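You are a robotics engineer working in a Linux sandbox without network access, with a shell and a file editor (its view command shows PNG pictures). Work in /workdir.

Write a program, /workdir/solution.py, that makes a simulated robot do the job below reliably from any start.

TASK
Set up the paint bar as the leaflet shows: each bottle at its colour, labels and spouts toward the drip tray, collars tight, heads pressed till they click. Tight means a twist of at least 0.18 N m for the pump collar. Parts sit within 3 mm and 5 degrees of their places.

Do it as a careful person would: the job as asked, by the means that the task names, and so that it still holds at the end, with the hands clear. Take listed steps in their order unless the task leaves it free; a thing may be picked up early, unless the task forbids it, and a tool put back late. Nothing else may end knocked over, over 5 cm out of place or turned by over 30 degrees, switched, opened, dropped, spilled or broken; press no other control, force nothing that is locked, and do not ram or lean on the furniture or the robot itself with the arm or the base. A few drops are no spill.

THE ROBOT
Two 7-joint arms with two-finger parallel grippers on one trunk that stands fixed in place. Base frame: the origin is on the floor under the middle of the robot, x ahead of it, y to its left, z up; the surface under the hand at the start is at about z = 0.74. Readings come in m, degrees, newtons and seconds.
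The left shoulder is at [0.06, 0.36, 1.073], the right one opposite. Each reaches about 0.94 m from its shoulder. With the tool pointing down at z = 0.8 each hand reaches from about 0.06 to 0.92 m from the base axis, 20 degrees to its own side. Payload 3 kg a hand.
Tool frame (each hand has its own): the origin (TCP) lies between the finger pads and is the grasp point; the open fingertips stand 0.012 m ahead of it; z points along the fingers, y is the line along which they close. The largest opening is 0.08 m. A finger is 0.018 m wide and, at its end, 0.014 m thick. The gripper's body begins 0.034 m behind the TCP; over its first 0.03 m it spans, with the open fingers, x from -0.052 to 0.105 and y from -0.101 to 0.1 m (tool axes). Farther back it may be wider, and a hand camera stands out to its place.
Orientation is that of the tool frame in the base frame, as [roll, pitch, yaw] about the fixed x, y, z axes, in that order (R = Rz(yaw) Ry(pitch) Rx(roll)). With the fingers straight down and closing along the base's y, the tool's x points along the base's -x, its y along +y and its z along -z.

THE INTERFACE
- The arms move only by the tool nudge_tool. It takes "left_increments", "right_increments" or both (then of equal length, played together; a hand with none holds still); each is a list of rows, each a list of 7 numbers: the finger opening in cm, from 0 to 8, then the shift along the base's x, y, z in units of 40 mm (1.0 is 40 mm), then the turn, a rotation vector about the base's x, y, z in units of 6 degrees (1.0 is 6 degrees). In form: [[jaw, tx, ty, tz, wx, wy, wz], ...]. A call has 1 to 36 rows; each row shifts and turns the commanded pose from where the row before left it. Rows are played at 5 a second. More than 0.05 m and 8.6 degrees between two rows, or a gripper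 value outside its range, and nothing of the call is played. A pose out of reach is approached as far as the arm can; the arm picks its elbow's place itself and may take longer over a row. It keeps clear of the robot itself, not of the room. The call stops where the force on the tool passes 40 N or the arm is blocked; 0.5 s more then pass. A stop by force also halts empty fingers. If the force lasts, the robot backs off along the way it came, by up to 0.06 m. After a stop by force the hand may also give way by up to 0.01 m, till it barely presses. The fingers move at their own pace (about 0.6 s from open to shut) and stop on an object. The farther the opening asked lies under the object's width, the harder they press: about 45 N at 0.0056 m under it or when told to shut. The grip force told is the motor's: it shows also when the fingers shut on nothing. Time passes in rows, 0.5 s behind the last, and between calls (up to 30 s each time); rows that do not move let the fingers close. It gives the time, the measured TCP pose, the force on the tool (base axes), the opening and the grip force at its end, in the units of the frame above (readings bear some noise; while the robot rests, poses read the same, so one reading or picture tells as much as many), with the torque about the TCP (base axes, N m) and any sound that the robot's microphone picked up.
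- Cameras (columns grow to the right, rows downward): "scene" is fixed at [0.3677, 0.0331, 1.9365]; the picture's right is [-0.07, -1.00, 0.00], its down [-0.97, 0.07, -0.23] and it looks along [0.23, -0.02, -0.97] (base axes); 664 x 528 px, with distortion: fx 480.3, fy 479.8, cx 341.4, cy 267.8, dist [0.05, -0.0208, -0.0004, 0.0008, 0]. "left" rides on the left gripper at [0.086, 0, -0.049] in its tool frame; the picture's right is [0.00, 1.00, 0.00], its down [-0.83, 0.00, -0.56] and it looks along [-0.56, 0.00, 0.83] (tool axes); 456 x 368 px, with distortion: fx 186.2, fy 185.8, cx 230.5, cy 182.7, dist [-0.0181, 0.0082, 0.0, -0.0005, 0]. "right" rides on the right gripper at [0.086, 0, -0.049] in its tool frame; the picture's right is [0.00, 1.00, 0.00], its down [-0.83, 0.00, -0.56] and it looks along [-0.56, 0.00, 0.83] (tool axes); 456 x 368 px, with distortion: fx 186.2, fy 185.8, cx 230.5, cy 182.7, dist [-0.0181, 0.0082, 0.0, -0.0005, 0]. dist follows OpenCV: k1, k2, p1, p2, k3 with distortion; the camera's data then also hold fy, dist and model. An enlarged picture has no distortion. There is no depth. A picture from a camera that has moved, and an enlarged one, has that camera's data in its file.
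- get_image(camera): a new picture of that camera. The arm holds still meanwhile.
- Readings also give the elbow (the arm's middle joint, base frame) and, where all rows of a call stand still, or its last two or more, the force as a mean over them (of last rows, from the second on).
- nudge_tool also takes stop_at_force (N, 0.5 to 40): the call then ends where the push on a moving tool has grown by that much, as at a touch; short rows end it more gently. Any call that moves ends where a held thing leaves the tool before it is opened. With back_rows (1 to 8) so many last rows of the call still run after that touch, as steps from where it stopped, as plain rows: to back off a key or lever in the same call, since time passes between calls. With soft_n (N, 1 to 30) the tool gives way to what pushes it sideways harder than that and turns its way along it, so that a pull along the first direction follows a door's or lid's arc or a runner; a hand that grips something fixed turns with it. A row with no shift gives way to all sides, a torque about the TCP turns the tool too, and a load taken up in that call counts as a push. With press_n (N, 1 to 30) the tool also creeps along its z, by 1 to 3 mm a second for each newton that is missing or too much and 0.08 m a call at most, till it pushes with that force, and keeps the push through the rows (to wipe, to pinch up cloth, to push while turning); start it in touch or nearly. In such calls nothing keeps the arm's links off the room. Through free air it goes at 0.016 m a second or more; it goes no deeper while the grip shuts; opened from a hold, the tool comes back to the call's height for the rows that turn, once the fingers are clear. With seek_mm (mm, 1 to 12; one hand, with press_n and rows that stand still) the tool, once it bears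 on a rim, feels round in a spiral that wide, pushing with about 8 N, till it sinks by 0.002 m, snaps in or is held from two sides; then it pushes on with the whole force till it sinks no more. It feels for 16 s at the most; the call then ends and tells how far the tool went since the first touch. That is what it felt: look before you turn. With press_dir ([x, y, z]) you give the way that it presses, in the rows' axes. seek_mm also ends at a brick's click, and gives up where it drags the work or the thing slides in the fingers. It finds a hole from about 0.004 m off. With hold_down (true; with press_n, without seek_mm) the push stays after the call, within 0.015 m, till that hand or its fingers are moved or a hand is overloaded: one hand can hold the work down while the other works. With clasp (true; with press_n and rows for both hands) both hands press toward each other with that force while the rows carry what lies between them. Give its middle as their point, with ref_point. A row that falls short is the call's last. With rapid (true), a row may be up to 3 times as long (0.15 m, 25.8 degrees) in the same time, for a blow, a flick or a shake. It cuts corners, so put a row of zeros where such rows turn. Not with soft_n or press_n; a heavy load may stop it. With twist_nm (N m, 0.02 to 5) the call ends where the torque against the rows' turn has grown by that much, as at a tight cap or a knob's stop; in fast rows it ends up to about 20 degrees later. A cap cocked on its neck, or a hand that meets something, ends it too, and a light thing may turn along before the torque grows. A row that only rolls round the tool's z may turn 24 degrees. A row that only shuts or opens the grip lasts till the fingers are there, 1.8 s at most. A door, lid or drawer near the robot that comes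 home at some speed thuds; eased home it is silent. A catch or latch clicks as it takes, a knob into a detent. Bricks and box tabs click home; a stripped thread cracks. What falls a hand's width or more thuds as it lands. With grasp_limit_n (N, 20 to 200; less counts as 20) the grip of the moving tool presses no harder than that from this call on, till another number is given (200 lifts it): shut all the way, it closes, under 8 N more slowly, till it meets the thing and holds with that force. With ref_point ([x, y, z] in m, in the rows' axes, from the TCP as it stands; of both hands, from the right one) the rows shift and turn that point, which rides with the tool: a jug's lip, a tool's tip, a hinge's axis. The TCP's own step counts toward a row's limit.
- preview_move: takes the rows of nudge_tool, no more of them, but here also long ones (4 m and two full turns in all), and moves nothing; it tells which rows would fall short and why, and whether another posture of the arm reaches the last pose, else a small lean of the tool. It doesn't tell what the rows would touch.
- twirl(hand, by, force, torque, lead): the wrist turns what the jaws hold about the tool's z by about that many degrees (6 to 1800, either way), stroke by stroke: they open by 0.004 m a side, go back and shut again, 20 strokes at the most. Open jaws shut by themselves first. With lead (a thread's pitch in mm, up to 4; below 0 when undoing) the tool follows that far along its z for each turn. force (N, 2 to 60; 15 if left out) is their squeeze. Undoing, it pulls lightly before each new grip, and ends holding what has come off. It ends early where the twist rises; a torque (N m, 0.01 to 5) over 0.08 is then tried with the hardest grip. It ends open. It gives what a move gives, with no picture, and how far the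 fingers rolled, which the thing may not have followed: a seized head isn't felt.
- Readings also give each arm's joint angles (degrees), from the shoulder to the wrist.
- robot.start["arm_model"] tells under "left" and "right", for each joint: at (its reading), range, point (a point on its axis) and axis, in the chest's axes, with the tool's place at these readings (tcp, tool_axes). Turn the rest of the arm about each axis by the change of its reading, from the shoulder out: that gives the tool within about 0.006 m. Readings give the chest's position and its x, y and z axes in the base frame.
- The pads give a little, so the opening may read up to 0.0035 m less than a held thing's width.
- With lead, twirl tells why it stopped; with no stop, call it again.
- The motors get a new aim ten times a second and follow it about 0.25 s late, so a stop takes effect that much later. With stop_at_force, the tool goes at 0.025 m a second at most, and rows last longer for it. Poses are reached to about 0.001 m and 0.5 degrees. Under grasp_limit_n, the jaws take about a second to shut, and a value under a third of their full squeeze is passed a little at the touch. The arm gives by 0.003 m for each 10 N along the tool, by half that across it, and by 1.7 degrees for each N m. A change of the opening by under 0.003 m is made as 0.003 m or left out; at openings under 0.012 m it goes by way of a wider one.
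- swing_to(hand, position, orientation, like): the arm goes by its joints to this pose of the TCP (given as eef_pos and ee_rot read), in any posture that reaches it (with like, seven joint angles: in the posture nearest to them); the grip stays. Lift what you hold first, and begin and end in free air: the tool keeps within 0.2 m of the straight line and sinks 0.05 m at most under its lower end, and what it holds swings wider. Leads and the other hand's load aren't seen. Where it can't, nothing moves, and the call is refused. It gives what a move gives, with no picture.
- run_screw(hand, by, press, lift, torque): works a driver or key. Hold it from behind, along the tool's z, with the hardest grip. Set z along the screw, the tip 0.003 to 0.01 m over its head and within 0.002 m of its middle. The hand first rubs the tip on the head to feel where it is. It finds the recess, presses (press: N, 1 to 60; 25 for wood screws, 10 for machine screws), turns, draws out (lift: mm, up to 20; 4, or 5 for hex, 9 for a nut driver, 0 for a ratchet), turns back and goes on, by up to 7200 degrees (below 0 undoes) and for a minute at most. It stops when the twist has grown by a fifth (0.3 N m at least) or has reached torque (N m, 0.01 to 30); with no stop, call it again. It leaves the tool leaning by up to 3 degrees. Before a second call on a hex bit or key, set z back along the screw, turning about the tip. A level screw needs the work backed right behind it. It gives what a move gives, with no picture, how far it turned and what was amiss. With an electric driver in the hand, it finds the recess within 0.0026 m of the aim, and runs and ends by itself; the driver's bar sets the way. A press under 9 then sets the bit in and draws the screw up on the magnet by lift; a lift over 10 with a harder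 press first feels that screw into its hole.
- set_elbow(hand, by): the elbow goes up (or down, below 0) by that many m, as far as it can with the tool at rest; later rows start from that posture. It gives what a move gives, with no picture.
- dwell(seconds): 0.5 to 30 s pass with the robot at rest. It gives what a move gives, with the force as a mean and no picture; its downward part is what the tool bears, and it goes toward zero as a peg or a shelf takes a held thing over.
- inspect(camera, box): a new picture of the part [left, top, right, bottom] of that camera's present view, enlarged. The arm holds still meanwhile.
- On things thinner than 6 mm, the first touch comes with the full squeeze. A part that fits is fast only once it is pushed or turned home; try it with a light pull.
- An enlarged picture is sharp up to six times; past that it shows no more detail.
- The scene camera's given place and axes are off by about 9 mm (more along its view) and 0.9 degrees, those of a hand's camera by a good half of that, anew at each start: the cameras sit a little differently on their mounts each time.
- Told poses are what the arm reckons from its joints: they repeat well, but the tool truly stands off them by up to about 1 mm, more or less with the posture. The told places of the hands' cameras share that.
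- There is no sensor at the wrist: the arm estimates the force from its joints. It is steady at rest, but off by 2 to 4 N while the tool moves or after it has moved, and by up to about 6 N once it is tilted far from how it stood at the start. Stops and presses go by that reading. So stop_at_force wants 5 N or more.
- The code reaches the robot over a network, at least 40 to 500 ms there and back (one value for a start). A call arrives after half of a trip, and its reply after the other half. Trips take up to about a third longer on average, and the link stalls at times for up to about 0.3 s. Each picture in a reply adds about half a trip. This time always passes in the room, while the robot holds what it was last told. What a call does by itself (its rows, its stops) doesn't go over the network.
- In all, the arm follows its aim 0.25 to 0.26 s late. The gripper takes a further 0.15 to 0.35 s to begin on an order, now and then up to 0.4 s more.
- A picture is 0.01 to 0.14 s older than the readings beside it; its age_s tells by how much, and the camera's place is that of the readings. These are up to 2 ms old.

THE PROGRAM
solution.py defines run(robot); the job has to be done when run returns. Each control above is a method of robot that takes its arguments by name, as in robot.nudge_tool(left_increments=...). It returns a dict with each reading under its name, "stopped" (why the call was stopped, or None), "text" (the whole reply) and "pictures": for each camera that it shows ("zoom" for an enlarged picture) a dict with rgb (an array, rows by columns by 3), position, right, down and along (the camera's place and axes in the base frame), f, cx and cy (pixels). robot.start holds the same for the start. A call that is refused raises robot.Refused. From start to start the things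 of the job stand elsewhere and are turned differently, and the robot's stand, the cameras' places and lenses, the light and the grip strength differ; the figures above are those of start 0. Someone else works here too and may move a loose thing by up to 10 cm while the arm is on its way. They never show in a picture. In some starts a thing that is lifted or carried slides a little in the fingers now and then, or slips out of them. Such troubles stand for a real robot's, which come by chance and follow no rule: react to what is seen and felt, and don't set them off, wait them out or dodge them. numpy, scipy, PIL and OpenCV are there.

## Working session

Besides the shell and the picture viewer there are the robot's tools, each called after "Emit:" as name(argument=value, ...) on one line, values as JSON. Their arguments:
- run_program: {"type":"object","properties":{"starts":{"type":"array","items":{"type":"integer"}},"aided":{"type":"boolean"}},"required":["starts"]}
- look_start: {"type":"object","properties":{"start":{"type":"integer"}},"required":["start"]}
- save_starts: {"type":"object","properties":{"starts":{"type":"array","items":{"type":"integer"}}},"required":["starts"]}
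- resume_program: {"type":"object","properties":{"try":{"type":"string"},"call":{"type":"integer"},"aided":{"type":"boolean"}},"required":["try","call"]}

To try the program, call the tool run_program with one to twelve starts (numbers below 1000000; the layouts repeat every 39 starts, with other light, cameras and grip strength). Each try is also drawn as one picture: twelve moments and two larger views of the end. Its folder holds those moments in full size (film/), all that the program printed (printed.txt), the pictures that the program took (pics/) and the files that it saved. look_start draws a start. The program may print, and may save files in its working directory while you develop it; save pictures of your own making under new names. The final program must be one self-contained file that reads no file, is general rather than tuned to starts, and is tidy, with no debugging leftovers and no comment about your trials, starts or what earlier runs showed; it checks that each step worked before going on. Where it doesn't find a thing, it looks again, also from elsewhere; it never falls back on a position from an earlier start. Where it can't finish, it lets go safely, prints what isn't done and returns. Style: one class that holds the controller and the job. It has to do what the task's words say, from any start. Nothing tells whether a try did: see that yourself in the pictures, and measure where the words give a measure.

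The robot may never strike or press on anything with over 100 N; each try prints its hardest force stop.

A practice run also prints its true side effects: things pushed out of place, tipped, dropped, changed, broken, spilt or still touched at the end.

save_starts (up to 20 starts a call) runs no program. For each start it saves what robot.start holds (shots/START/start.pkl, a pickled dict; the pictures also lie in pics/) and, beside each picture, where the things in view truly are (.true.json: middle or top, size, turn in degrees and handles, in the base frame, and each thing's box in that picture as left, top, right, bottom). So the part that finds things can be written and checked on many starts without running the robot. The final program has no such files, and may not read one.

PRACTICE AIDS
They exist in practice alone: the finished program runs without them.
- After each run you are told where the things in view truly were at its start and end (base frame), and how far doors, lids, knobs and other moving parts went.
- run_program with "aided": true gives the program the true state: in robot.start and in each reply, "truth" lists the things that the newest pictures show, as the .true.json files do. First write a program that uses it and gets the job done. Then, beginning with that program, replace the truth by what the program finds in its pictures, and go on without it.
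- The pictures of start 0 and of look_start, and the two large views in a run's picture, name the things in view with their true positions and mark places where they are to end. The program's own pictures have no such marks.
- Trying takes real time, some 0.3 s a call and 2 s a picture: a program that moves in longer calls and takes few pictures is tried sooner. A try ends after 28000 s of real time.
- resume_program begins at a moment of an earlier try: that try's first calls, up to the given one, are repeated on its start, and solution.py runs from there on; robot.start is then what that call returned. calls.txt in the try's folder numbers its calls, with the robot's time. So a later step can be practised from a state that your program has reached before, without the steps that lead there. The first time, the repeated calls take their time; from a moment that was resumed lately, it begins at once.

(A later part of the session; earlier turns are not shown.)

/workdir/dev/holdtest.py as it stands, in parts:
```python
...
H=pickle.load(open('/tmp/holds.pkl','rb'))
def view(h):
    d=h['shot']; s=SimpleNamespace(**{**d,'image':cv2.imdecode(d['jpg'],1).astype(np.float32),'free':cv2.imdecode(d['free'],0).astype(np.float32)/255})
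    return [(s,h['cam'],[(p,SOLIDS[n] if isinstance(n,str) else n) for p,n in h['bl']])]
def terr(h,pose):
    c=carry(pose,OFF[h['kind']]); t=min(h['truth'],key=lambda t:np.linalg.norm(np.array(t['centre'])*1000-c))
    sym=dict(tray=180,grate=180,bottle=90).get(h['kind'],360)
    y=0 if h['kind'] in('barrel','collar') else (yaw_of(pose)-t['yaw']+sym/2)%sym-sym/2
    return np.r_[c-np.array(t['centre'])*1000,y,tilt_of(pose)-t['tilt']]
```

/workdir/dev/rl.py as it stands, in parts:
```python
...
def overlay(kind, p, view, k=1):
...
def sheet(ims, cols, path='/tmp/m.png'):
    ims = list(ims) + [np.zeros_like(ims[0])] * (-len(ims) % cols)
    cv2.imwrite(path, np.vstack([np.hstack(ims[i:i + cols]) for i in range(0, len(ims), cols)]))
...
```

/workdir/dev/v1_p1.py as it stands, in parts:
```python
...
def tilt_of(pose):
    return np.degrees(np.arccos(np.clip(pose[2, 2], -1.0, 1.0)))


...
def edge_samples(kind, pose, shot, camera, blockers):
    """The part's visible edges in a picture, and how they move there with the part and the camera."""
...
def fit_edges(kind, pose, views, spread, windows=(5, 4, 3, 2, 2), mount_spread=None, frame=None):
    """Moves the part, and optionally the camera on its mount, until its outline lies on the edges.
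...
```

```bash
cd /workdir; sed -n 800,1150p dev/p2_job.py; cat dev/p3_dev.py; cat dev/build.sh
```

```text
        raise RuntimeError("the hands can't meet")

    def pass_over(self, thing, first, second):
        """Passes a pinched thing to the other hand, which takes it in its usual grip."""
        taker = second.hand
        for hand in HANDS:
            self.park(hand)
        self.set_jaws(taker, second.grip.opening)
        try:
            self.meet(thing, first, second)
            shots = []
            for stage in APPROACH[:2]:
                self.move(taker, self.where(thing) @ second.grip.pose @ stage, 15)
                shots.append(self.shoot(taker, [thing], 16))
            if not self.fit(thing, shots, 8):
                raise RuntimeError(f"the {thing.name} can't be made out in the other hand")
            tool = self.where(thing) @ second.grip.pose
            self.move(taker, tool @ shift(z=-45), 10)
            self.close_on(thing, second, -30 * tool[:3, 2])
            thing.origin = None
        finally:
            for hand in sorted(HANDS, key=lambda hand: self.held(hand) is not None):
                if self.held(hand) is None:
                    self.set_jaws(hand, min(80, self.width(hand) + 16))
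                    self.move(hand, self.tool(hand) @ shift(z=-70), 10)
                self.move(hand, shift(y=90 * HANDS[hand]) @ self.tool(hand), 25)
                self.swing(hand, PARKING[hand])
                self.park(hand)

    def check_hold(self, hand, thing, shot):
        """Measures how the thing lies between the fingers, in which it may have slid down or turned."""
        views, pose, tool = self.views(thing, [shot]), self.where(thing), self.tool(hand)
        level, windows = shift(*tool[:3, 3]) @ turn(z=heading_of(tool)), (8, 6, 4, 3, 2, 2)
        best = fit_edges(thing.kind, pose, views, (0.7, 0.5, 0.5, 1, 1, 0.7), windows, frame=tool)
        for drop, pitch in itertools.product(range(0, 13, 3), (0, -6, 6) if best.share < 0.6 else (0,)):
            guess = shift(z=-drop) @ level @ turn(y=pitch) @ inverse(level) @ pose
            found = fit_edges(thing.kind, guess, views, (0.7, 0.5, 2, 1, 3, 0.7), windows, frame=level)
            found.share -= 0.04 + (drop + abs(pitch)) / 60
            best = max(best, found, key=lambda found: found.share)
        if best.share < 0.35:
            raise RuntimeError(f"the {thing.name} has shifted in the fingers")
        self.set_where(thing, best.pose)

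    def put(self, thing, seat, hand, yaw=0.0):
        """Carries the thing over its seat, looks at both, and lowers it until it rests."""
        def tool_for(height):
            return shift(z=height) @ self.goal(seat, yaw) @ inverse(thing.pose)

        self.clicked = False
        for attempt in range(4):
            if attempt and seat.base:
                self.locate(hand, self.root(seat.base))
                self.locate(hand, seat.base)
            self.travel(hand, tool_for(seat.entry + 20))
            self.check_hold(hand, thing, self.shoot(hand, [thing], 12))
            if seat.base and not self.still_there(hand, self.root(seat.base)):
                continue
            if seat.base and seat.base.base:
                self.still_there(hand, seat.base)
            self.settle(hand, tool_for(seat.entry + 4))
            if thing.kind == "head" and seat.base:
                arrived = self.slip_on(hand, tool_for(seat.entry), 20 if seat is thing.seat else 8)
            else:
                arrived = self.sink(hand, thing, seat, tool_for(seat.rest))
            if arrived:
                return self.rebase(thing, seat.base)
            self.move(hand, tool_for(seat.entry + 20), 8)
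        raise RuntimeError(f"the {thing.name} doesn't go into its place")

    def sink(self, hand, thing, seat, goal):
        """Lowers the thing until it touches; the tray is rubbed off the rim of its recess.  True if it is in."""
        slid = max(0, (self.tool(hand) @ thing.as_taken - self.where(thing))[2, 3])
        bottom = shift(z=-5 - slid) @ goal
        touched = self.lower(hand, shift(z=3) @ goal) or self.lower(hand, bottom, 1.5)
        if touched and seat is self.tray.seat:
            here, axes = shift(z=-3) @ self.tool(hand), self.where(thing)[:3, :2]
            rubs = [(0, 0), (3, 0), (-3, 0), (0, 0), (0, 2), (0, -2), (0, 0)]
            self.drive(hand, [shift(*(axes @ rub)) @ here for rub in rubs for _ in range(2)] + [shift(z=3) @ here])
        return touched and self.tool(hand)[2, 3] - goal[2, 3] < seat.leeway

    def slip_on(self, hand, entry, force):
        """Tries spots round the stem until the head sinks onto it, and presses it on.  True if it is on."""
        for offset in PECKS:
            self.settle(hand, shift(*offset) @ shift(z=4) @ entry)
            self.lower(hand, shift(*offset) @ shift(z=-6) @ entry, 1.5)
            if not self.press(hand, 8):
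                return False
            if self.tool(hand)[2, 3] < entry[2, 3] - 3.2:
                return self.press(hand, force)
            self.move(hand, shift(z=9) @ self.tool(hand), 5)
        return False

    def press(self, hand, force):
        """Presses straight down until it clicks or pushes with that force.  False if it meets nothing."""
        floor = self.tool(hand)[2, 3] - 18
        for _ in range(24):
            if self.clicked or self.reading[hand + "_wrist_force"][2] > force:
                return True
            if self.tool(hand)[2, 3] < floor:
                break
            if not self.drive(hand, [shift(z=-2) @ self.tool(hand)]):
                return True
        return False

    def release(self, hand, opening):
        self.set_jaws(hand, opening)
        self.rise(hand, 50)

    def bring(self, thing, seat, hand):
        """Takes the thing, with the help of the other hand if it lies badly, and leaves it on its seat."""
        plan = first = self.plan(thing, seat, [hand]) or self.plan(thing, seat)
        if plan is None:
            first, plan = self.plan_pass(thing, seat)
        if plan is None:
            raise RuntimeError(f"there is no way to take the {thing.name} to its place")
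        if plan.hand != hand:
            self.locate(plan.hand, seat.base)
        if first.hand != hand:
            self.locate(first.hand, thing)
        self.use(first.hand)
        self.take(thing, first)
        self.rise(first.hand, self.lift_for(thing), 6)
        if first is not plan:
            self.pass_over(thing, first, plan)
        self.put(thing, seat, plan.hand, plan.yaw)
        thing.fast, thing.twists = thing.kind == "head" and self.clicked, []
        self.release(plan.hand, plan.grip.opening)
        return plan.hand

    def turn_head(self, hand, head):
        """Turns a head that is on its stem until its spout points at the tray."""
        plan = self.plan(head, head.seat, [hand])
        if plan is None:
            raise RuntimeError("there is no way to turn the head")
        self.take(head, plan)
        angle = wrap(yaw_of(self.goal(head.seat)) - yaw_of(self.where(head)))
        turns = [nudged(self.where(head), (0, 0, 0, 0, 0, step)) for step in np.linspace(0, angle, 2 + int(abs(angle) / 4))]
        head.origin = None
        self.drive(hand, [pose @ inverse(head.pose) for pose in turns])
        self.rebase(head, head.seat.base)
        self.release(hand, plan.grip.opening)

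    def upright_hand(self, hand, point):
        """This hand if it can stand straight above the point, else the other."""
        def reaches(hand):
            return np.isfinite(self.strain(hand, aimed(point, self.posture(hand, aimed(point, 0))[1])))

        return hand if reaches(hand) else max(HANDS, key=reaches)

    def press_home(self, hand, head):
        """Presses on the head's cap with the shut fingers until it clicks."""
        point = self.where(head)[:3, 3] + 50 * UP
        hand = self.upright_hand(hand, point)
        start = aimed(point, self.posture(hand, aimed(point, 0))[1])
        self.use(hand)
        self.travel(hand, shift(z=8) @ start, opening=0)
        self.settle(hand, start)
        self.clicked = False
        self.lower(hand, shift(z=-22) @ start, 2)
        self.press(hand, 36)
        head.fast = self.clicked
        self.rise(hand, 60)

    def tighten(self, hand, collar):
        """Screws the collar down stroke by stroke, until the twist has risen and stays up.

        The squeeze is limited, so that the fingers slip on a tight collar and spare its thread.
        """
        self.rebase(collar, collar.seat.base)
        centre, twists = self.where(collar.base)[:3, 3] + 11 * UP, collar.twists
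        middle = self.posture(hand, aimed(centre, 0))[1]
        for _ in range(6):
            to_go = PITCH * max(0, THREAD - 24 * len(twists)) / 360
            start = aimed(centre + to_go * UP, middle + 144)
            self.travel(hand, shift(z=30) @ start, opening=48)
            self.settle(hand, shift(z=20) @ start)
            self.move(hand, start, 5)
            self.settle(hand, start)
            self.set_jaws(hand, 0, squeeze=35)
            if abs(self.width(hand) - 34) > 3:
                raise RuntimeError("the collar isn't between the fingers")
            for angle in range(24, 289, 24):
                if not self.move(hand, shift(z=-min(to_go, PITCH * angle / 360)) @ start @ turn(z=angle), 5):
                    raise RuntimeError("the hand was stopped while turning the collar")
                twists.append(self.reading[hand + "_ft_torque"][2])
                collar.fast = 24 * len(twists) > THREAD + 60 and np.mean(twists[-4:]) - np.median(twists[:30]) > TIGHT
                if collar.fast:
                    self.drive(hand, [self.tool(hand) @ turn(z=-3)])
                    return self.release(hand, 48)
            self.set_jaws(hand, 48)
        raise RuntimeError("the collar doesn't get tight")

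    def sits(self, thing):
        """Whether the thing was last seen where it is to end."""
        miss = difference(self.where(thing), self.goal(thing.seat))
        return (np.linalg.norm(miss[:2]) < 2.5 and abs(miss[2]) < 2 and tilt_of(self.where(thing)) < 3
                and (thing.seat.turns == ALL_ROUND or min(self.turned(thing, yaw) for yaw in thing.seat.turns) < 3.5))

    def check_seat(self, hand, thing):
        pose, front = self.where(thing), yaw_of(self.where(self.stand)) + 90
        self.set_where(thing, shift(*(self.goal(thing.seat) - pose)[:3, 3]) @ pose)
        seen = self.measure(hand, thing, 4, **({"liked": front, "slant": 35} if thing.kind == "bottle" else {"slant": 26}))
        if seen and thing.kind == "bottle":
            self.find_label(hand, thing)
        if not (seen and self.sits(thing)):
            raise RuntimeError(f"the {thing.name} doesn't sit right")

    def install(self, thing):
        """Brings the thing from wherever it is to its seat, makes it fast and checks it."""
        seat = thing.seat
        if thing.lost:
            self.hunt(thing)
        self.place_stand()
        plan = self.plan(thing, seat)
        hand = plan.hand if plan else self.nearest_hand(thing)
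        if thing.base is not seat.base:
            self.locate(hand, seat.base)
        thing.lost = not (self.measure(hand, thing) or self.measure(hand, thing, 16, slant=32))
        if thing.lost:
            raise RuntimeError(f"the {thing.name} isn't where it was")
        if thing.kind == "bottle":
            self.find_label(hand, thing)
        fastened, miss = thing.kind in ("collar", "head"), difference(self.where(thing), self.goal(seat))
        if self.sits(thing) and (thing.fast or not fastened):
            return self.rebase(thing, seat.base)
        if not (fastened and np.linalg.norm(miss[:2]) < 6 and -4 < miss[2] < seat.rest + 4):
            hand = self.bring(thing, seat, hand)
        elif thing.kind == "head" and self.turned(thing, 0) > 2.5:
            self.turn_head(hand, thing)
        if thing.kind == "collar":
            self.tighten(hand, thing)
        elif thing.kind == "head" and not thing.fast:
            self.press_home(hand, thing)
        self.check_seat(hand, thing)

    def set_down(self, hand, thing):
        """Puts a held thing back where it came from, or else lowers it onto a free spot of the table."""
        try:
            if thing.origin:
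                return self.put(thing, thing.origin, hand)
        except RuntimeError as trouble:
            print(trouble)
        if self.held(hand):
            obstacles = self.obstacles()[:, :2]
            place = max(itertools.product(range(380, 621, 30), range(0, 401 * HANDS[hand], 40 * HANDS[hand])),
                        key=lambda place: np.linalg.norm(obstacles - place, axis=1).min())
            tool = self.tool(hand)
            goal = shift(*(place - tool[:2, 3]), TABLE - self.underside(hand, tool)) @ tool
            self.travel(hand, shift(z=25) @ goal)
            self.lower(hand, shift(z=-4) @ goal)
            self.rebase(thing, None)
            thing.lost = thing.fell = True

    def let_go(self):
        """Leaves both hands empty and clear."""
        for hand in HANDS:
            thing = self.held(hand)
            if thing:
                self.set_down(hand, thing)
            if thing or self.underside(hand, self.tool(hand)) < self.safe_height() - 10:
                self.release(hand, min(80, max(self.openings[hand], self.width(hand) + 14)))

    def persist(self, step, *arguments):
        """Does a step; after a mishap it lets go and begins the step again.  False if it never works."""
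        for _ in range(7):
            try:
                self.let_go()
                step(*arguments)
                return True
            except (RuntimeError, self.robot.Refused) as trouble:
                print(trouble)
        return False

    # ------------------------------------------------------------------------ the job

    def look_round(self):
        """Finds everything, and how the cameras sit on the hands."""
        shots = self.survey(refine=False)
        for hand in HANDS:
            close = self.calibrate(hand)
        self.assign_seats(self.read_strips(close))
        self.refine(shots)

    def shift_stand(self, plan, place, lift):
        hand = plan.hand
        self.locate(hand, self.stand)
        self.take(self.stand, plan)
        goal = place @ inverse(self.stand.pose)
        if lift:
            self.rise(hand, lift, 3)
            self.travel(hand, shift(z=lift) @ goal, height=TABLE + lift)
            self.lower(hand, shift(z=-1) @ goal, 2, 14)
        else:
            self.move(hand, goal, 8)
        self.rebase(self.stand, None)
        self.release(hand, plan.grip.opening)
        self.locate(hand, self.stand)

    def drag_stand(self, place):
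        """Pulls a stand that can't be taken by its middle toward the place.  False if there is no way."""
        def left_to_go(step):
            return np.linalg.norm((start - place)[:2, 3] + step)

        start, grips = self.where(self.stand), make_grips("stand", DRAG_GRIPS)
        for step in sorted(itertools.product(range(-180, 181, 20), repeat=2), key=left_to_go):
            way = [shift(*np.multiply(step, part)) @ start for part in np.linspace(0.2, 1, 5)]
            if left_to_go(step) < left_to_go((0, 0)) and min(self.stand_gaps(way)) > 12:
                plan = self.plan(self.stand, make_seat(None, way[-1]), grips=grips)
                if plan:
                    self.shift_stand(plan, way[-1], 0)
                    return True
        return False

    def place_stand(self):
        """Brings the stand to where both arms can work on it, unless it is there."""
        if np.linalg.norm((self.stand.pose - self.stand_place)[:2, 3]) < 20:
            return
        for _ in range(4):
            options = [(self.trouble_at(self.stand.pose), None, None)]
            for effort, place in self.stand_places():
                plan = self.plan(self.stand, make_seat(None, place))
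                options.append((self.trouble_at(place) + effort + 6 + (plan.cost if plan else 25), place, plan))
            _, place, plan = min(options, key=lambda option: option[0])
            if plan:
                self.shift_stand(plan, place, 12)
                for hand in HANDS:
                    self.calibrate(hand)
            if plan or place is None or not self.drag_stand(place):
                break
        self.stand_place = self.stand.pose

    def withdraw(self):
        for hand in HANDS:
            self.park(hand)

    def run(self):
        """Each step's parts get a second turn: one may have been in another's way, and heads turn easily."""
        if self.persist(self.look_round):
            for parts in self.steps:
                for thing in parts * 2:
                    if not thing.done or thing.kind == "head":
                        thing.done = self.persist(self.install, thing)
                if not all(thing.done for thing in parts):
                    break
        self.persist(self.withdraw)
        undone = [thing.name for thing in self.parts if not thing.done]
        print("Not in place: " + ", ".join(undone) if undone else "The paint bar is set up.")


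def run(robot):
    PaintBar(robot).run()


# ======== development only ========
import time as _time, pickle as _pickle, traceback as _tb, os as _os
np.set_printoptions(suppress=True, precision=1, linewidth=220)
_OUT = open('out.txt', 'w'); _S = SimpleNamespace(all=[], states={}, truth=[], n=0, t=0, depth=0, calls=0, job=None, fits=[], shots={})
def _log(*a): print(f'{_S.calls:3d} {_S.t:5.0f} ' + ' ' * _S.depth, *a, file=_OUT, flush=True)
_OFF = dict(stand=(0,0,21),tray=(0,0,8),grate=(0,0,12.5),bottle=(0,0,56),barrel=(0,0,-22.5),collar=(0,0,8.5),head=(0,-25,14),board=(0,0,48),leaflet=(0,0,133))
def _vs(kind, pose):
    c = carry(pose, _OFF[kind]); ts = [t for t in _S.truth if (kind in t['name'] if kind != 'stand' else t['name'].endswith('stand'))]
    if not ts: return ''
    t = min(ts, key=lambda t: np.linalg.norm(np.array(t['centre']) * 1000 - c))
    sym = dict(tray=180, grate=180, bottle=90).get(kind, 360)
    y = '' if kind in ('barrel', 'collar') else f" dyaw {(yaw_of(pose) - t['yaw'] + sym / 2) % sym - sym / 2:.1f}"
    return f"err {c - np.array(t['centre']) * 1000}{y} tilt {tilt_of(pose):.1f}/{t['tilt']}"
class _Robot:
    def __init__(s, r): s.r = r; s.start = r.start; s.Refused = r.Refused
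    def __getattr__(s, name):
        def call(**k):
            _S.calls += 1; r = getattr(s.r, name)(**k); _S.t = r.get('t', _S.t)
            for t in r.get('truth') or []:
                _S.truth = [o for o in _S.truth if not (o['name'] == t['name'] and (not o['name'].startswith('pump') or np.linalg.norm(np.subtract(o['centre'], t['centre'])) < .02))] + [t]
            _S.all.append(dict(call=_S.calls, name=name, args=k, truth=r.get('truth'), **{kk: v for kk, v in r.items() if kk not in ('pictures', 'truth', 'args', 'name')}))
            heard = [x for x in r['text'].split('\n') if x.startswith('heard')]
            if name == 'nudge_tool':
                h = 'left' if 'left_increments' in k else 'right'
                if r['stopped'] or heard or 'twist_nm' in k or 'stop_at_force' in k or _S.loud:
                    _log('  .', h, len(k[h + '_increments']), np.array(r[h + '_eef_pos']) * 1000, 'F', r[h + '_wrist_force'], 'T', r[h + '_ft_torque'], 'w', r[h + '_width'], (r['stopped'] or '')[:90], heard or '')
            elif name in ('swing_to',) or heard: _log('  .', name, heard)
            if name in ('set_elbow', 'swing_to') and abs(r[k['hand'] + '_joint angles'][2]) > 45: _log('  . joints', r[k['hand'] + '_joint angles'])
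            if 'out of reach' in r['text'] and name == 'nudge_tool': _log('  . SHORT', [x for x in r['text'].split('\n') if 'out of reach' in x][0][:200])
            return r
        return call
_S.loud = _S.quiet = False
_fit_edges = fit_edges
def fit_edges(kind, pose, views, *a, **k):
    res = _fit_edges(kind, pose, views, *a, **k); p, m, q = res.pose, res.mount, res.share
    if _S.quiet: return res
    _S.n += 1
    _log(f'  fit#{_S.n} {kind} n{len(views)} q {q:.2f}/{res.weakest:.2f} at {p[:3, 3]} {yaw_of(p):.1f} step {difference(p, pose)}', _vs(kind, p), *([f'mount {difference(m, np.eye(4)).round(2).tolist()}'] if np.abs(m - np.eye(4)).max() > .01 else []))
    ims = []
    _S.fits.append(dict(n=_S.n, kind=kind, prior=pose, result=p, q=q, args=(a, k), truth=[t for t in _S.truth if kind in t['name']], views=[(shot.call, cam, [(pp, next((n for n in SOLIDS if SOLIDS[n] is ss), ss)) for pp, ss in bl]) for shot, cam, bl in views]))
    for shot, cam, bl in views[-3:]:
        im = np.clip(shot.image, 0, 255).astype(np.uint8)[..., ::-1].copy(); im[shot.free < .5] //= 2
        e = edge_samples(kind, p, shot, cam @ m, bl)
        if len(e.pixels):
            g, ok = nearest_edges(shot, e, 2)
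            for u, kk in zip(e.pixels, ok & (abs(g) < np.maximum(1.2, .4 * e.scale))): cv2.circle(im, tuple((u * 8).round().astype(int).tolist()), 8, (0, 255, 0) if kk else (0, 0, 255), -1, cv2.LINE_AA, 3)
        ims.append(cv2.resize(im, (456, 368)))
    cv2.imwrite(f'fit{_S.n:03d}.jpg', np.hstack(ims), [1, 88])
    return res
def _short(v):
    if isinstance(v, SimpleNamespace):
        if hasattr(v, 'grip'): return f'plan({v.hand} cost {v.cost:.1f} at {v.grip.pose[:3, 3]} head {heading_of(v.grip.pose):.0f} lean {180 - tilt_of(v.grip.pose):.0f} yaw {v.yaw})'
        return getattr(v, 'name', '') + str(getattr(v, 'number', ''))
    if isinstance(v, np.ndarray) and v.shape == (4, 4): return f'{v[:3, 3]}/{yaw_of(v):.0f}'
    if isinstance(v, list): return f'[{len(v)}]'
    if isinstance(v, tuple): return ' | '.join(map(_short, v))
    return f'{v:.1f}' if isinstance(v, float) else str(v)
def _trace(name, loud=False):
    f = getattr(PaintBar, name)
    def g(self, *a, **k):
        _log(name, *map(_short, a)); _S.depth += 1; was = _S.loud; _S.loud = loud or was
        try: r = f(self, *a, **k)
        except RuntimeError as e:
            if not hasattr(e, 'told'): _log('!!', e); e.told = 1
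            raise
        finally: _S.depth -= 1; _S.loud = was
        if r is not None and not isinstance(r, list): _log(' ->', _short(r))
        return r
    setattr(PaintBar, name, g)
for _n in 'survey calibrate install hunt take put check_seat find_label shift_stand drag_stand plan_pass pass_over meet press_home turn_head set_down slip_on'.split():
    if hasattr(PaintBar, _n): _trace(_n)
_trace('press', True); _trace('tighten')
_tight = PaintBar.tighten
def _tight2(self, hand, c):
    try: _tight(self, hand, c)
    finally: _log('  twists', ' '.join(f'{100 * t:.0f}' for t in c.twists))
PaintBar.tighten = _tight2
_hold = PaintBar.check_hold
def _hold2(self, hand, thing, shot):
    before = self.where(thing); _S.quiet = 1
    try: _hold(self, hand, thing, shot)
    finally: _S.quiet = 0; fit_edges(thing.kind, self.where(thing), self.views(thing, [shot]), [.01] * 6, (2,)); _log('  hold moved', difference(self.where(thing), before))
PaintBar.check_hold = _hold2
_shoot = PaintBar.shoot
def _shoot2(self, *a, **k):
    s = _shoot(self, *a, **k); s.call = _S.calls
    _S.shots[s.call] = dict(hand=s.hand, tool=s.tool, f=s.f, centre=s.centre, camera=self.camera(s), width=self.width(s.hand), truth=list(_S.truth), jpg=cv2.imencode('.jpg', np.clip(s.image + .5, 0, 255).astype(np.uint8), [1, 97, cv2.IMWRITE_JPEG_SAMPLING_FACTOR, cv2.IMWRITE_JPEG_SAMPLING_FACTOR_444])[1], free=cv2.imencode('.png', (s.free * 255).astype(np.uint8))[1])
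    return s
PaintBar.shoot = _shoot2
_persist = PaintBar.persist
def _persist2(self, step, *a):
    shots = [t.shots for t in self.things]
    for t in self.things: t.shots = []
    _S.states[_S.calls] = _pickle.dumps({k: v for k, v in vars(self).items() if k not in ('robot', 'reading', 'lenses')})
    for t, sh in zip(self.things, shots): t.shots = sh
    return _persist(self, step, *a)
PaintBar.persist = _persist2
_STATE = None
def _job(robot):
    if 'arm_model' not in robot.start or not all(h in (robot.start.get('pictures') or {}) for h in HANDS):
        st = dict(robot.start); st['pictures'] = {}
        for h in HANDS: r = robot.get_image(camera=h); st['pictures'][h] = r['pictures'][h]
        st.setdefault('chest position', [0, 0, 1.073]); st.setdefault('arm_model', {h: {'point': [[.06, .36 * HANDS[h], 0]]} for h in HANDS})
        rb = _Robot(robot); rb.start = st
    else: rb = _Robot(robot)
    job = PaintBar(rb)
    if _STATE: vars(job).update(_pickle.loads(_STATE))
    return job
def _main(job): job.run()
def run(robot):
    t0 = _time.time(); job = _job(robot)
    try: _main(job)
    except Exception: _log(_tb.format_exc()); raise
    finally: _pickle.dump((_S.fits, _S.shots), open('fits.pkl', 'wb')); _pickle.dump((_S.all, _S.states), open('all.pkl', 'wb')); _log('end; real', round(_time.time() - t0), 'cpu', round(_time.process_time()))
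#!/bin/bash
cd /workdir; if [ "$1" = final ]; then cat dev/p1_vision.py dev/p2_job.py > solution.py; else cat dev/p1_vision.py dev/p2_job.py dev/p3_dev.py > solution.py; fi; python3 -m py_compile solution.py && wc -l solution.py
```

```bash
cd /workdir; cat dev/rl.py; echo ------; cat dev/holds.py; echo ------; cat dev/holdtest.py; echo ------; cat dev/sum.py; echo -----; cat dev/lg.sh; echo ----; cat dev/offplan.py; echo ---; cat dev/e3.py; ls /tmp/holds.pkl
```

```text
import pickle, sys, numpy as np, cv2
from types import SimpleNamespace
exec(open('/workdir/dev/p1_vision.py').read()); exec(open('/workdir/dev/p2_job.py').read())
np.set_printoptions(suppress=True, precision=1, linewidth=200)
OFF = dict(stand=(0,0,21),tray=(0,0,8),grate=(0,0,12.5),bottle=(0,0,56),barrel=(0,0,-22.5),collar=(0,0,8.5),head=(0,-25,14),board=(0,0,48),leaflet=(0,0,133))
def load(run):
    fits, shots = pickle.load(open(f'/workdir/runs/{run}/fits.pkl', 'rb'))
    cache = {}
    def shot(c):
        if c not in cache:
            d = shots[c]; cache[c] = SimpleNamespace(**{**d, 'image': cv2.imdecode(d['jpg'], 1).astype(np.float32), 'free': cv2.imdecode(d['free'], 0).astype(np.float32) / 255}, call=c)
        return cache[c]
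    for f in fits: f['V'] = lambda f=f: [(shot(c), cam, [(p, SOLIDS[n]) for p, n in bl]) for c, cam, bl in f['views']]
    return {f['n']: f for f in fits}, shot, shots
def err(f, pose):
    c = carry(pose, OFF[f['kind']]); ts = [t for t in f['truth'] if f['kind'] != 'stand' or t['name'].endswith('stand')]
    if not ts: return np.full(3, np.nan)
    t = min(ts, key=lambda t: np.linalg.norm(np.array(t['centre']) * 1000 - c)); return c - np.array(t['centre']) * 1000
def overlay(kind, p, view, k=1):
    shot, cam, bl = view
    im = np.clip(shot.image, 0, 255).astype(np.uint8)[..., ::-1].copy(); im[shot.free < .5] //= 2
    im = cv2.resize(im, None, fx=k, fy=k, interpolation=cv2.INTER_CUBIC)
    e = edge_samples(kind, p, shot, cam, bl)
    if len(e.pixels):
        g, ok = nearest_edges(shot, e, 2)
        for u, kk in zip(e.pixels, ok & (abs(g) < np.maximum(1.2, .4 * e.scale))): cv2.circle(im, tuple((((u + .5) * k - .5) * 8).round().astype(int).tolist()), 8, (0, 255, 0) if kk else (0, 0, 255), -1, cv2.LINE_AA, 3)
    return im
def sheet(ims, cols, path='/tmp/m.png'):
    ims = list(ims) + [np.zeros_like(ims[0])] * (-len(ims) % cols)
    cv2.imwrite(path, np.vstack([np.hstack(ims[i:i + cols]) for i in range(0, len(ims), cols)]))
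def groups(kind, pose, views, w=6):
    """median residual (mm) per run of samples with the same z and radius"""
    out = {}
    for shot, cam, bl in views:
        e = edge_samples(kind, pose, shot, cam, bl)
        if not len(e.pixels): continue
        pts, _ = outline(kind, carry(inverse(pose), cam[:3, 3])); px = project(shot, carry(inverse(cam) @ pose, pts))
        g, ok = nearest_edges(shot, e, w); centre = px.mean(0)
        for u, n, gg, o, sc in zip(e.pixels, e.normals, g, ok, e.scale):
            p = pts[np.abs(px - u).sum(1).argmin()]
            if o: out.setdefault(round(p[2]), []).append(gg / sc * np.sign(n @ (u - centre)))
    return out
def surveys(pattern):
    """groups of consecutive whole pictures"""
    import glob
    for d in sorted(glob.glob(f'/workdir/runs/{pattern}')):
        run = d.split('/')[-1]; F, shot, shots = load(run); group = []
        for c in sorted(shots) + [None]:
            if c is not None and shots[c]['f'] < 200 and abs(shots[c]['tool'][2, 3] - 1110) < 12: group.append(c)
            else:
                for i in range(0, len(group) - 3, 8): yield run, [shot(k) for k in group[i:i + 8]]
                group = []
------
# collects every recorded check_hold (prior pose, view, truth) into /tmp/holds.pkl
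exec(open('/workdir/dev/rl.py').read()); import glob,re
H=[]
for d in sorted(sum((glob.glob(f'/workdir/runs/{r}_start*') for r in sys.argv[1:]),[])):
    run=d.split('/')[-1]; F,shot,shots=load(run); L=open(d+'/out.txt').read().split('\n')
    for i,l in enumerate(L):
        m=re.search(r'hold moved \[(.*)\]',l)
        if not m: continue
        n=int(re.search(r'fit#(\d+)',L[i-1]).group(1)); f=F[n]; mv=np.array([float(v) for v in m.group(1).split()])
        c,cam,bl=f['views'][0]
        H.append(dict(run=run,n=n,kind=f['kind'],prior=nudged(f['prior'],-mv),old=f['prior'],truth=f['truth'],shot=shots[c],cam=cam,bl=bl))
pickle.dump(H,open('/tmp/holds.pkl','wb')); print(len(H))
------
exec(open('/workdir/dev/rl.py').read()); import time
H=pickle.load(open('/tmp/holds.pkl','rb'))
def view(h):
    d=h['shot']; s=SimpleNamespace(**{**d,'image':cv2.imdecode(d['jpg'],1).astype(np.float32),'free':cv2.imdecode(d['free'],0).astype(np.float32)/255})
    return [(s,h['cam'],[(p,SOLIDS[n] if isinstance(n,str) else n) for p,n in h['bl']])]
def terr(h,pose):
    c=carry(pose,OFF[h['kind']]); t=min(h['truth'],key=lambda t:np.linalg.norm(np.array(t['centre'])*1000-c))
    sym=dict(tray=180,grate=180,bottle=90).get(h['kind'],360)
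    y=0 if h['kind'] in('barrel','collar') else (yaw_of(pose)-t['yaw']+sym/2)%sym-sym/2
    return np.r_[c-np.array(t['centre'])*1000,y,tilt_of(pose)-t['tilt']]
------
import sys,re,glob
for d in sorted(glob.glob(f'/workdir/runs/{sys.argv[1]}_start*'), key=lambda d:int(d.split('start')[1])):
    L=open(d+'/out.txt').read().split('\n'); print('==',d.split('/')[-1], L[-2].strip()); cur=''
    for l in L:
        if re.search(r'install |shift_stand',l): cur=' '.join(l.split()[2:5])
        m=re.search(r'hold moved \[(.*)\]',l)
        big=m and max(abs(float(v)) for v in m.group(1).split())>1.5
        if '!!' in l or 'SHORT' in l or 'joints' in l or 'Traceback' in l or big or ('heard' in l and 'snap' not in l) or ('survey' in l and not l.startswith('  0')): print(f'  [{cur}]',' '.join(l.split())[:150])
-----
#!/bin/bash
# lg.sh RUN from to  (call numbers)
awk -v a=$2 -v b=$3 '$1>=a && $1<=b' /workdir/runs/$1/out.txt | sed 's/stopped in row/STOP/; s/(\(right\|left\) hand): the force on.*//; s/step \[[^]]*\]//' | tr -s ' ' | cut -c1-150
----
exec(open('/workdir/dev/rl.py').read()); import json, glob, time
exec(open('/workdir/dev/truth.py').read().split('def surveys')[0].replace('OFF','TOFF'))
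def world(s):
    st=pickle.load(open(f'/workdir/shots/{s}/start.pkl','rb'))
    T=merge([json.load(open(f'/workdir/shots/{k}/pics/000_{c}.true.json'))['things'] for k in (s,s+39) for c in('scene','left','right')])
    job=PaintBar(SimpleNamespace(start=st)); cols=list(job.collars)
    for t in T:
        k=kind_of(t['name'])
        if k in('barrel','head'): continue
        th=job.bottles[PAINTS.index(k)] if k in PAINTS else (cols.pop() if cols else None) if k=='collar' else getattr(job,k)
        if th: th.pose=tpose(t)
    if job.board.pose is None: job.board.pose=shift(700,-260,TABLE)@turn(z=-90)
    if job.leaflet.pose is None: job.leaflet.pose=shift(1300,0,TABLE)
    job.assign_seats(POCKETS); return job
def draw(job,extra=()):
    im=np.full((480,700,3),255,np.uint8)
    def px(p): return (int(350-p[1]/2),int(590-p[0]/2))
    for t in job.others():
        for p in carry(job.where(t),surface(t.kind)): cv2.circle(im,px(p),1,(0,0,200) if t.kind=='stand' else (90,90,90),-1)
    for P in extra:
        for p in carry(P,surface('stand')): cv2.circle(im,px(p),1,(0,180,0),-1)
    return im
---


# experiment: each part is dropped once on its way
_put = PaintBar.put; _dropped = set()
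def _put2(self, thing, seat, hand, yaw=0.0):
    if seat is thing.seat and thing.kind in _S.drop and thing.number not in _dropped:
        _dropped.add(thing.number); rng = _S.rng
        obst = self.obstacles()[:, :2]; side = HANDS[hand]
        cand = np.c_[rng.uniform(400, 680, 300), side * rng.uniform(0, 380, 300)]
        gap = np.array([np.linalg.norm(obst - c, axis=1).min() for c in cand]); c = cand[np.argmax(np.minimum(gap, 120))]
        mid = self.posture(hand, aimed((*c, 900), 0))[1]
        goal = aimed((*c, 900), mid + rng.uniform(-60, 60), rng.choice([0, 50, 50]))
        goal = shift(z=self.safe_height() - self.underside(hand, goal)) @ goal
        self.travel(hand, goal)
        self.drive(hand, [], opening=min(80, self.width(hand) + 12), rest=5)
        self.drive(hand, [], opening=0, rest=5)
    return _put(self, thing, seat, hand, yaw)
PaintBar.put = _put2
def _main(job):
    _S.rng = rng = np.random.default_rng(int(1e4 * abs(job.reading['left_eef_pos'][0])))
    kinds = ['bottle', 'barrel', 'collar', 'head']; _S.drop = kinds[int(rng.integers(4)):]
    _log('drop', _S.drop)
    job.persist(job.look_round); i = int(rng.integers(3))
    for thing in (job.bottles[i], job.barrels[i], job.collars[i], job.heads[i]):
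        thing.done = job.persist(job.install, thing)
        if not thing.done: break
    job.persist(job.withdraw)
/tmp/holds.pkl
```

```bash
cd /workdir; cat > /tmp/a.py <<'E'
exec(open('/workdir/dev/holdtest.py').read())
import collections
print(collections.Counter(h['kind'] for h in H))
for i,h in enumerate(H):
    e0,e1=terr(h,h['prior']),terr(h,h['old'])
    if np.abs(e1[:3]).max()>1.8 or np.abs(e1[3:]).max()>2.2 or np.abs(e0[:3]).max()>3:
        print(i,h['run'],h['n'],h['kind'],'w %.1f'%h['shot']['width'],'lean %.0f'%(180-tilt_of(h['shot']['tool'])),'prior',e0,'old',e1)
E
python3 /tmp/a.py
```

```text
Counter({'barrel': 63, 'collar': 58, 'head': 58, 'bottle': 56, 'tray': 17, 'grate': 16})
6 023_start10 206 barrel w 12.9 lean 0 prior [-0.6 -0.7  4.   0.   0.2] old [-0.5 -1.  -0.   0.   0.2]
59 024_start12 170 collar w 34.0 lean 0 prior [ 0.1  0.7 -0.8  0.  -2.5] old [ 0.3  0.8 -0.6  0.  -2.6]
82 025_start1 98 grate w 3.6 lean 0 prior [ 0.3  0.9  5.7 -0.8 -0.8] old [ 0.5  0.6  0.3 -0.7 -0.6]
90 025_start1 199 collar w 32.8 lean 0 prior [ 1.4  0.4  4.2  0.  -0.7] old [ 1.3  0.6 -0.3  0.  -0.7]
96 025_start17 33 tray w 2.3 lean 0 prior [-0.6  0.6  1.6  0.1 -0.6] old [ -0.8   0.7 -10.4   0.1  -0.1]
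133 025_start42 95 barrel w 7.2 lean 36 prior [ 1.3  0.4 18.7  0.   0.2] old [ 1.3  0.5 18.7  0.   0.1]
134 025_start42 104 barrel w 7.2 lean 36 prior [-1.  -0.  19.2  0.  -1.7] old [-1.  -0.  19.2  0.  -1.7]
135 025_start42 113 barrel w 7.2 lean 36 prior [-0.1 -0.2 18.8  0.  -1.6] old [-0.1 -0.1 18.9  0.  -1.7]
136 025_start42 122 barrel w 7.2 lean 36 prior [-0.   0.2 18.9  0.  -0.5] old [-0.7  0.1 19.4  0.   0.1]
137 025_start42 128 barrel w 7.2 lean 37 prior [ 1.  -0.8 19.6  0.   0.4] old [ 0.9 -0.8 19.7  0.   0.2]
138 025_start42 135 barrel w 7.0 lean 37 prior [-0.8  0.3 20.8  0.  -2. ] old [-0.8  0.3 20.7  0.  -1.9]
139 025_start42 142 barrel w 7.0 lean 37 prior [ 1.1 -0.8 23.6  0.  -0.8] old [ 1.1 -0.8 23.6  0.  -0.8]
140 025_start42 164 barrel w 13.0 lean 0 prior [-5.6 -0.5  2.6  0.  -6.8] old [-1.5  0.2 -0.4  0.  -2.2]
146 025_start42 250 head w 25.3 lean 12 prior [ 1.3 -3.6  7.2 -7.2 -5.7] old [ 1.3 -3.6  7.2 -7.2 -5.7]
147 025_start42 251 head w 25.3 lean 13 prior [-0.1  3.8  7.8 -6.9 -4.8] old [-0.1  3.8  7.8 -6.9 -4.8]
174 025_start45 155 collar w 33.8 lean 0 prior [-0.1  2.  -1.1  0.  -0.7] old [-0.   1.9 -0.7  0.  -0.3]
190 025_start46 194 head w 25.6 lean 12 prior [ 2.4  1.  -1.7  5.5  0.4] old [ 1.9  1.2 -0.9  5.4  1.4]
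235 025_start52 189 head w 25.6 lean 12 prior [-2.7  2.1  1.  -7.3 -1.8] old [-2.6  2.   0.9 -7.6 -1.9]
237 025_start52 223 head w 25.6 lean 12 prior [ -1.5  -1.    9.    0.6 -14.7] old [ 0.2  0.2  1.3  0.5 -5.7]
252 025_start7 248 tray w 1.9 lean 0 prior [ 0.4  0.7  3.7 -0.  -0.6] old [ 0.2  0.3  1.5  0.5 -0.7]
264 025_start7 441 head w 25.4 lean 12 prior [ 3.7  0.3  2.6  7.4 -0.6] old [ 3.7  0.3  2.6  7.4 -0.6]
265 025_start7 442 head w 25.4 lean 13 prior [-0.9 -3.1  4.3  8.1  0.2] old [-0.9 -3.1  4.3  8.1  0.2]
266 025_start7 497 head w 25.7 lean 12 prior [-2.6 -0.9 -0.4 -5.8 -0.8] old [-2.9 -0.8 -0.2 -6.5 -0.7]
267 025_start7 555 head w 25.7 lean 1 prior [-2.9 -1.   1.1 -7.2 -0.8] old [-3.3 -0.8  0.8 -7.1 -0.4]
```

```bash
cd /workdir; cat > /tmp/a.py <<'E'
exec(open('/workdir/dev/holdtest.py').read())
import collections
R=collections.defaultdict(list); t0=time.time()
for i,h in enumerate(H):
    v=view(h); tool=h['shot']['tool']
    f=fit_edges(h['kind'],h['prior'],v,(0.7,0.5,0.5,1,1,0.7),(8,6,4,3,2,2),frame=tool)
    n=len(edge_samples(h['kind'],f.pose,*v[0]).pixels)
    e=terr(h,f.pose); bad=np.abs(e[:3]).max()>1.8 or np.abs(e[3:]).max()>2.2
    R[h['kind']].append((round(f.share,2),round(f.weakest,2),n,i,bad))
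print(time.time()-t0)
for k,r in R.items():
    g=[x for x in r if not x[4]]
    print(k,'good share',np.percentile([x[0] for x in g],[0,10,50,90]).round(2).tolist(),'weak',np.percentile([x[1] for x in g],[0,10,50,90]).round(2).tolist(),'n',np.percentile([x[2] for x in g],[0,10,50,90]),'\n   bad',[(float(x[0]),float(x[1]),x[2],x[3]) for x in r if x[4]])
ims=[overlay(H[i]['kind'],H[i]['prior'],view(H[i])[0]) for i in (96,133,146,190,235,237,264,266,252)]
sheet([cv2.resize(im,(456,368)) for im in ims],3)
E
python3 /tmp/a.py
```

```text
5.827824354171753
tray good share [0.59, 0.7, 0.94, 1.0] weak [0.35, 0.35, 0.35, 0.35] n [30. 32. 38. 47.] 
   bad [(0.65, 0.35, 34, 252)]
grate good share [0.84, 0.86, 0.94, 0.99] weak [0.65, 0.65, 0.71, 0.76] n [62.  65.  67.  70.6] 
   bad [(0.5, 0.26, 66, 82)]
bottle good share [0.74, 0.82, 0.88, 0.92] weak [0.68, 0.75, 0.79, 0.82] n [ 63.   95.5  98.5 103. ] 
   bad []
barrel good share [0.6, 0.83, 0.92, 0.99] weak [0.33, 0.44, 0.53, 0.61] n [40.  43.3 56.  65. ] 
   bad [(0.59, 0.37, 56, 6), (0.52, 0.35, 52, 133), (0.57, 0.35, 44, 134), (0.57, 0.35, 43, 135), (0.55, 0.35, 48, 136), (0.5, 0.34, 42, 137), (0.52, 0.35, 42, 138), (0.43, 0.33, 42, 139), (0.7, 0.45, 40, 140)]
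collar good share [0.73, 0.91, 1.0, 1.0] weak [0.52, 0.7, 0.78, 0.8] n [51. 52. 52. 53.] 
   bad [(0.79, 0.59, 53, 59), (0.15, 0.19, 52, 90), (1.0, 0.8, 52, 174), (0.54, 0.43, 52, 204)]
head good share [0.58, 0.81, 0.87, 0.93] weak [0.33, 0.44, 0.52, 0.6] n [44.  65.8 74.  75. ] 
   bad [(0.25, 0.27, 73, 146), (0.19, 0.2, 73, 147), (0.49, 0.37, 76, 190), (0.64, 0.38, 74, 220), (0.39, 0.29, 75, 235), (0.46, 0.3, 74, 237), (0.72, 0.41, 74, 251), (0.36, 0.37, 75, 264), (0.16, 0.21, 74, 265), (0.55, 0.44, 77, 266), (0.53, 0.45, 70, 267)]
```

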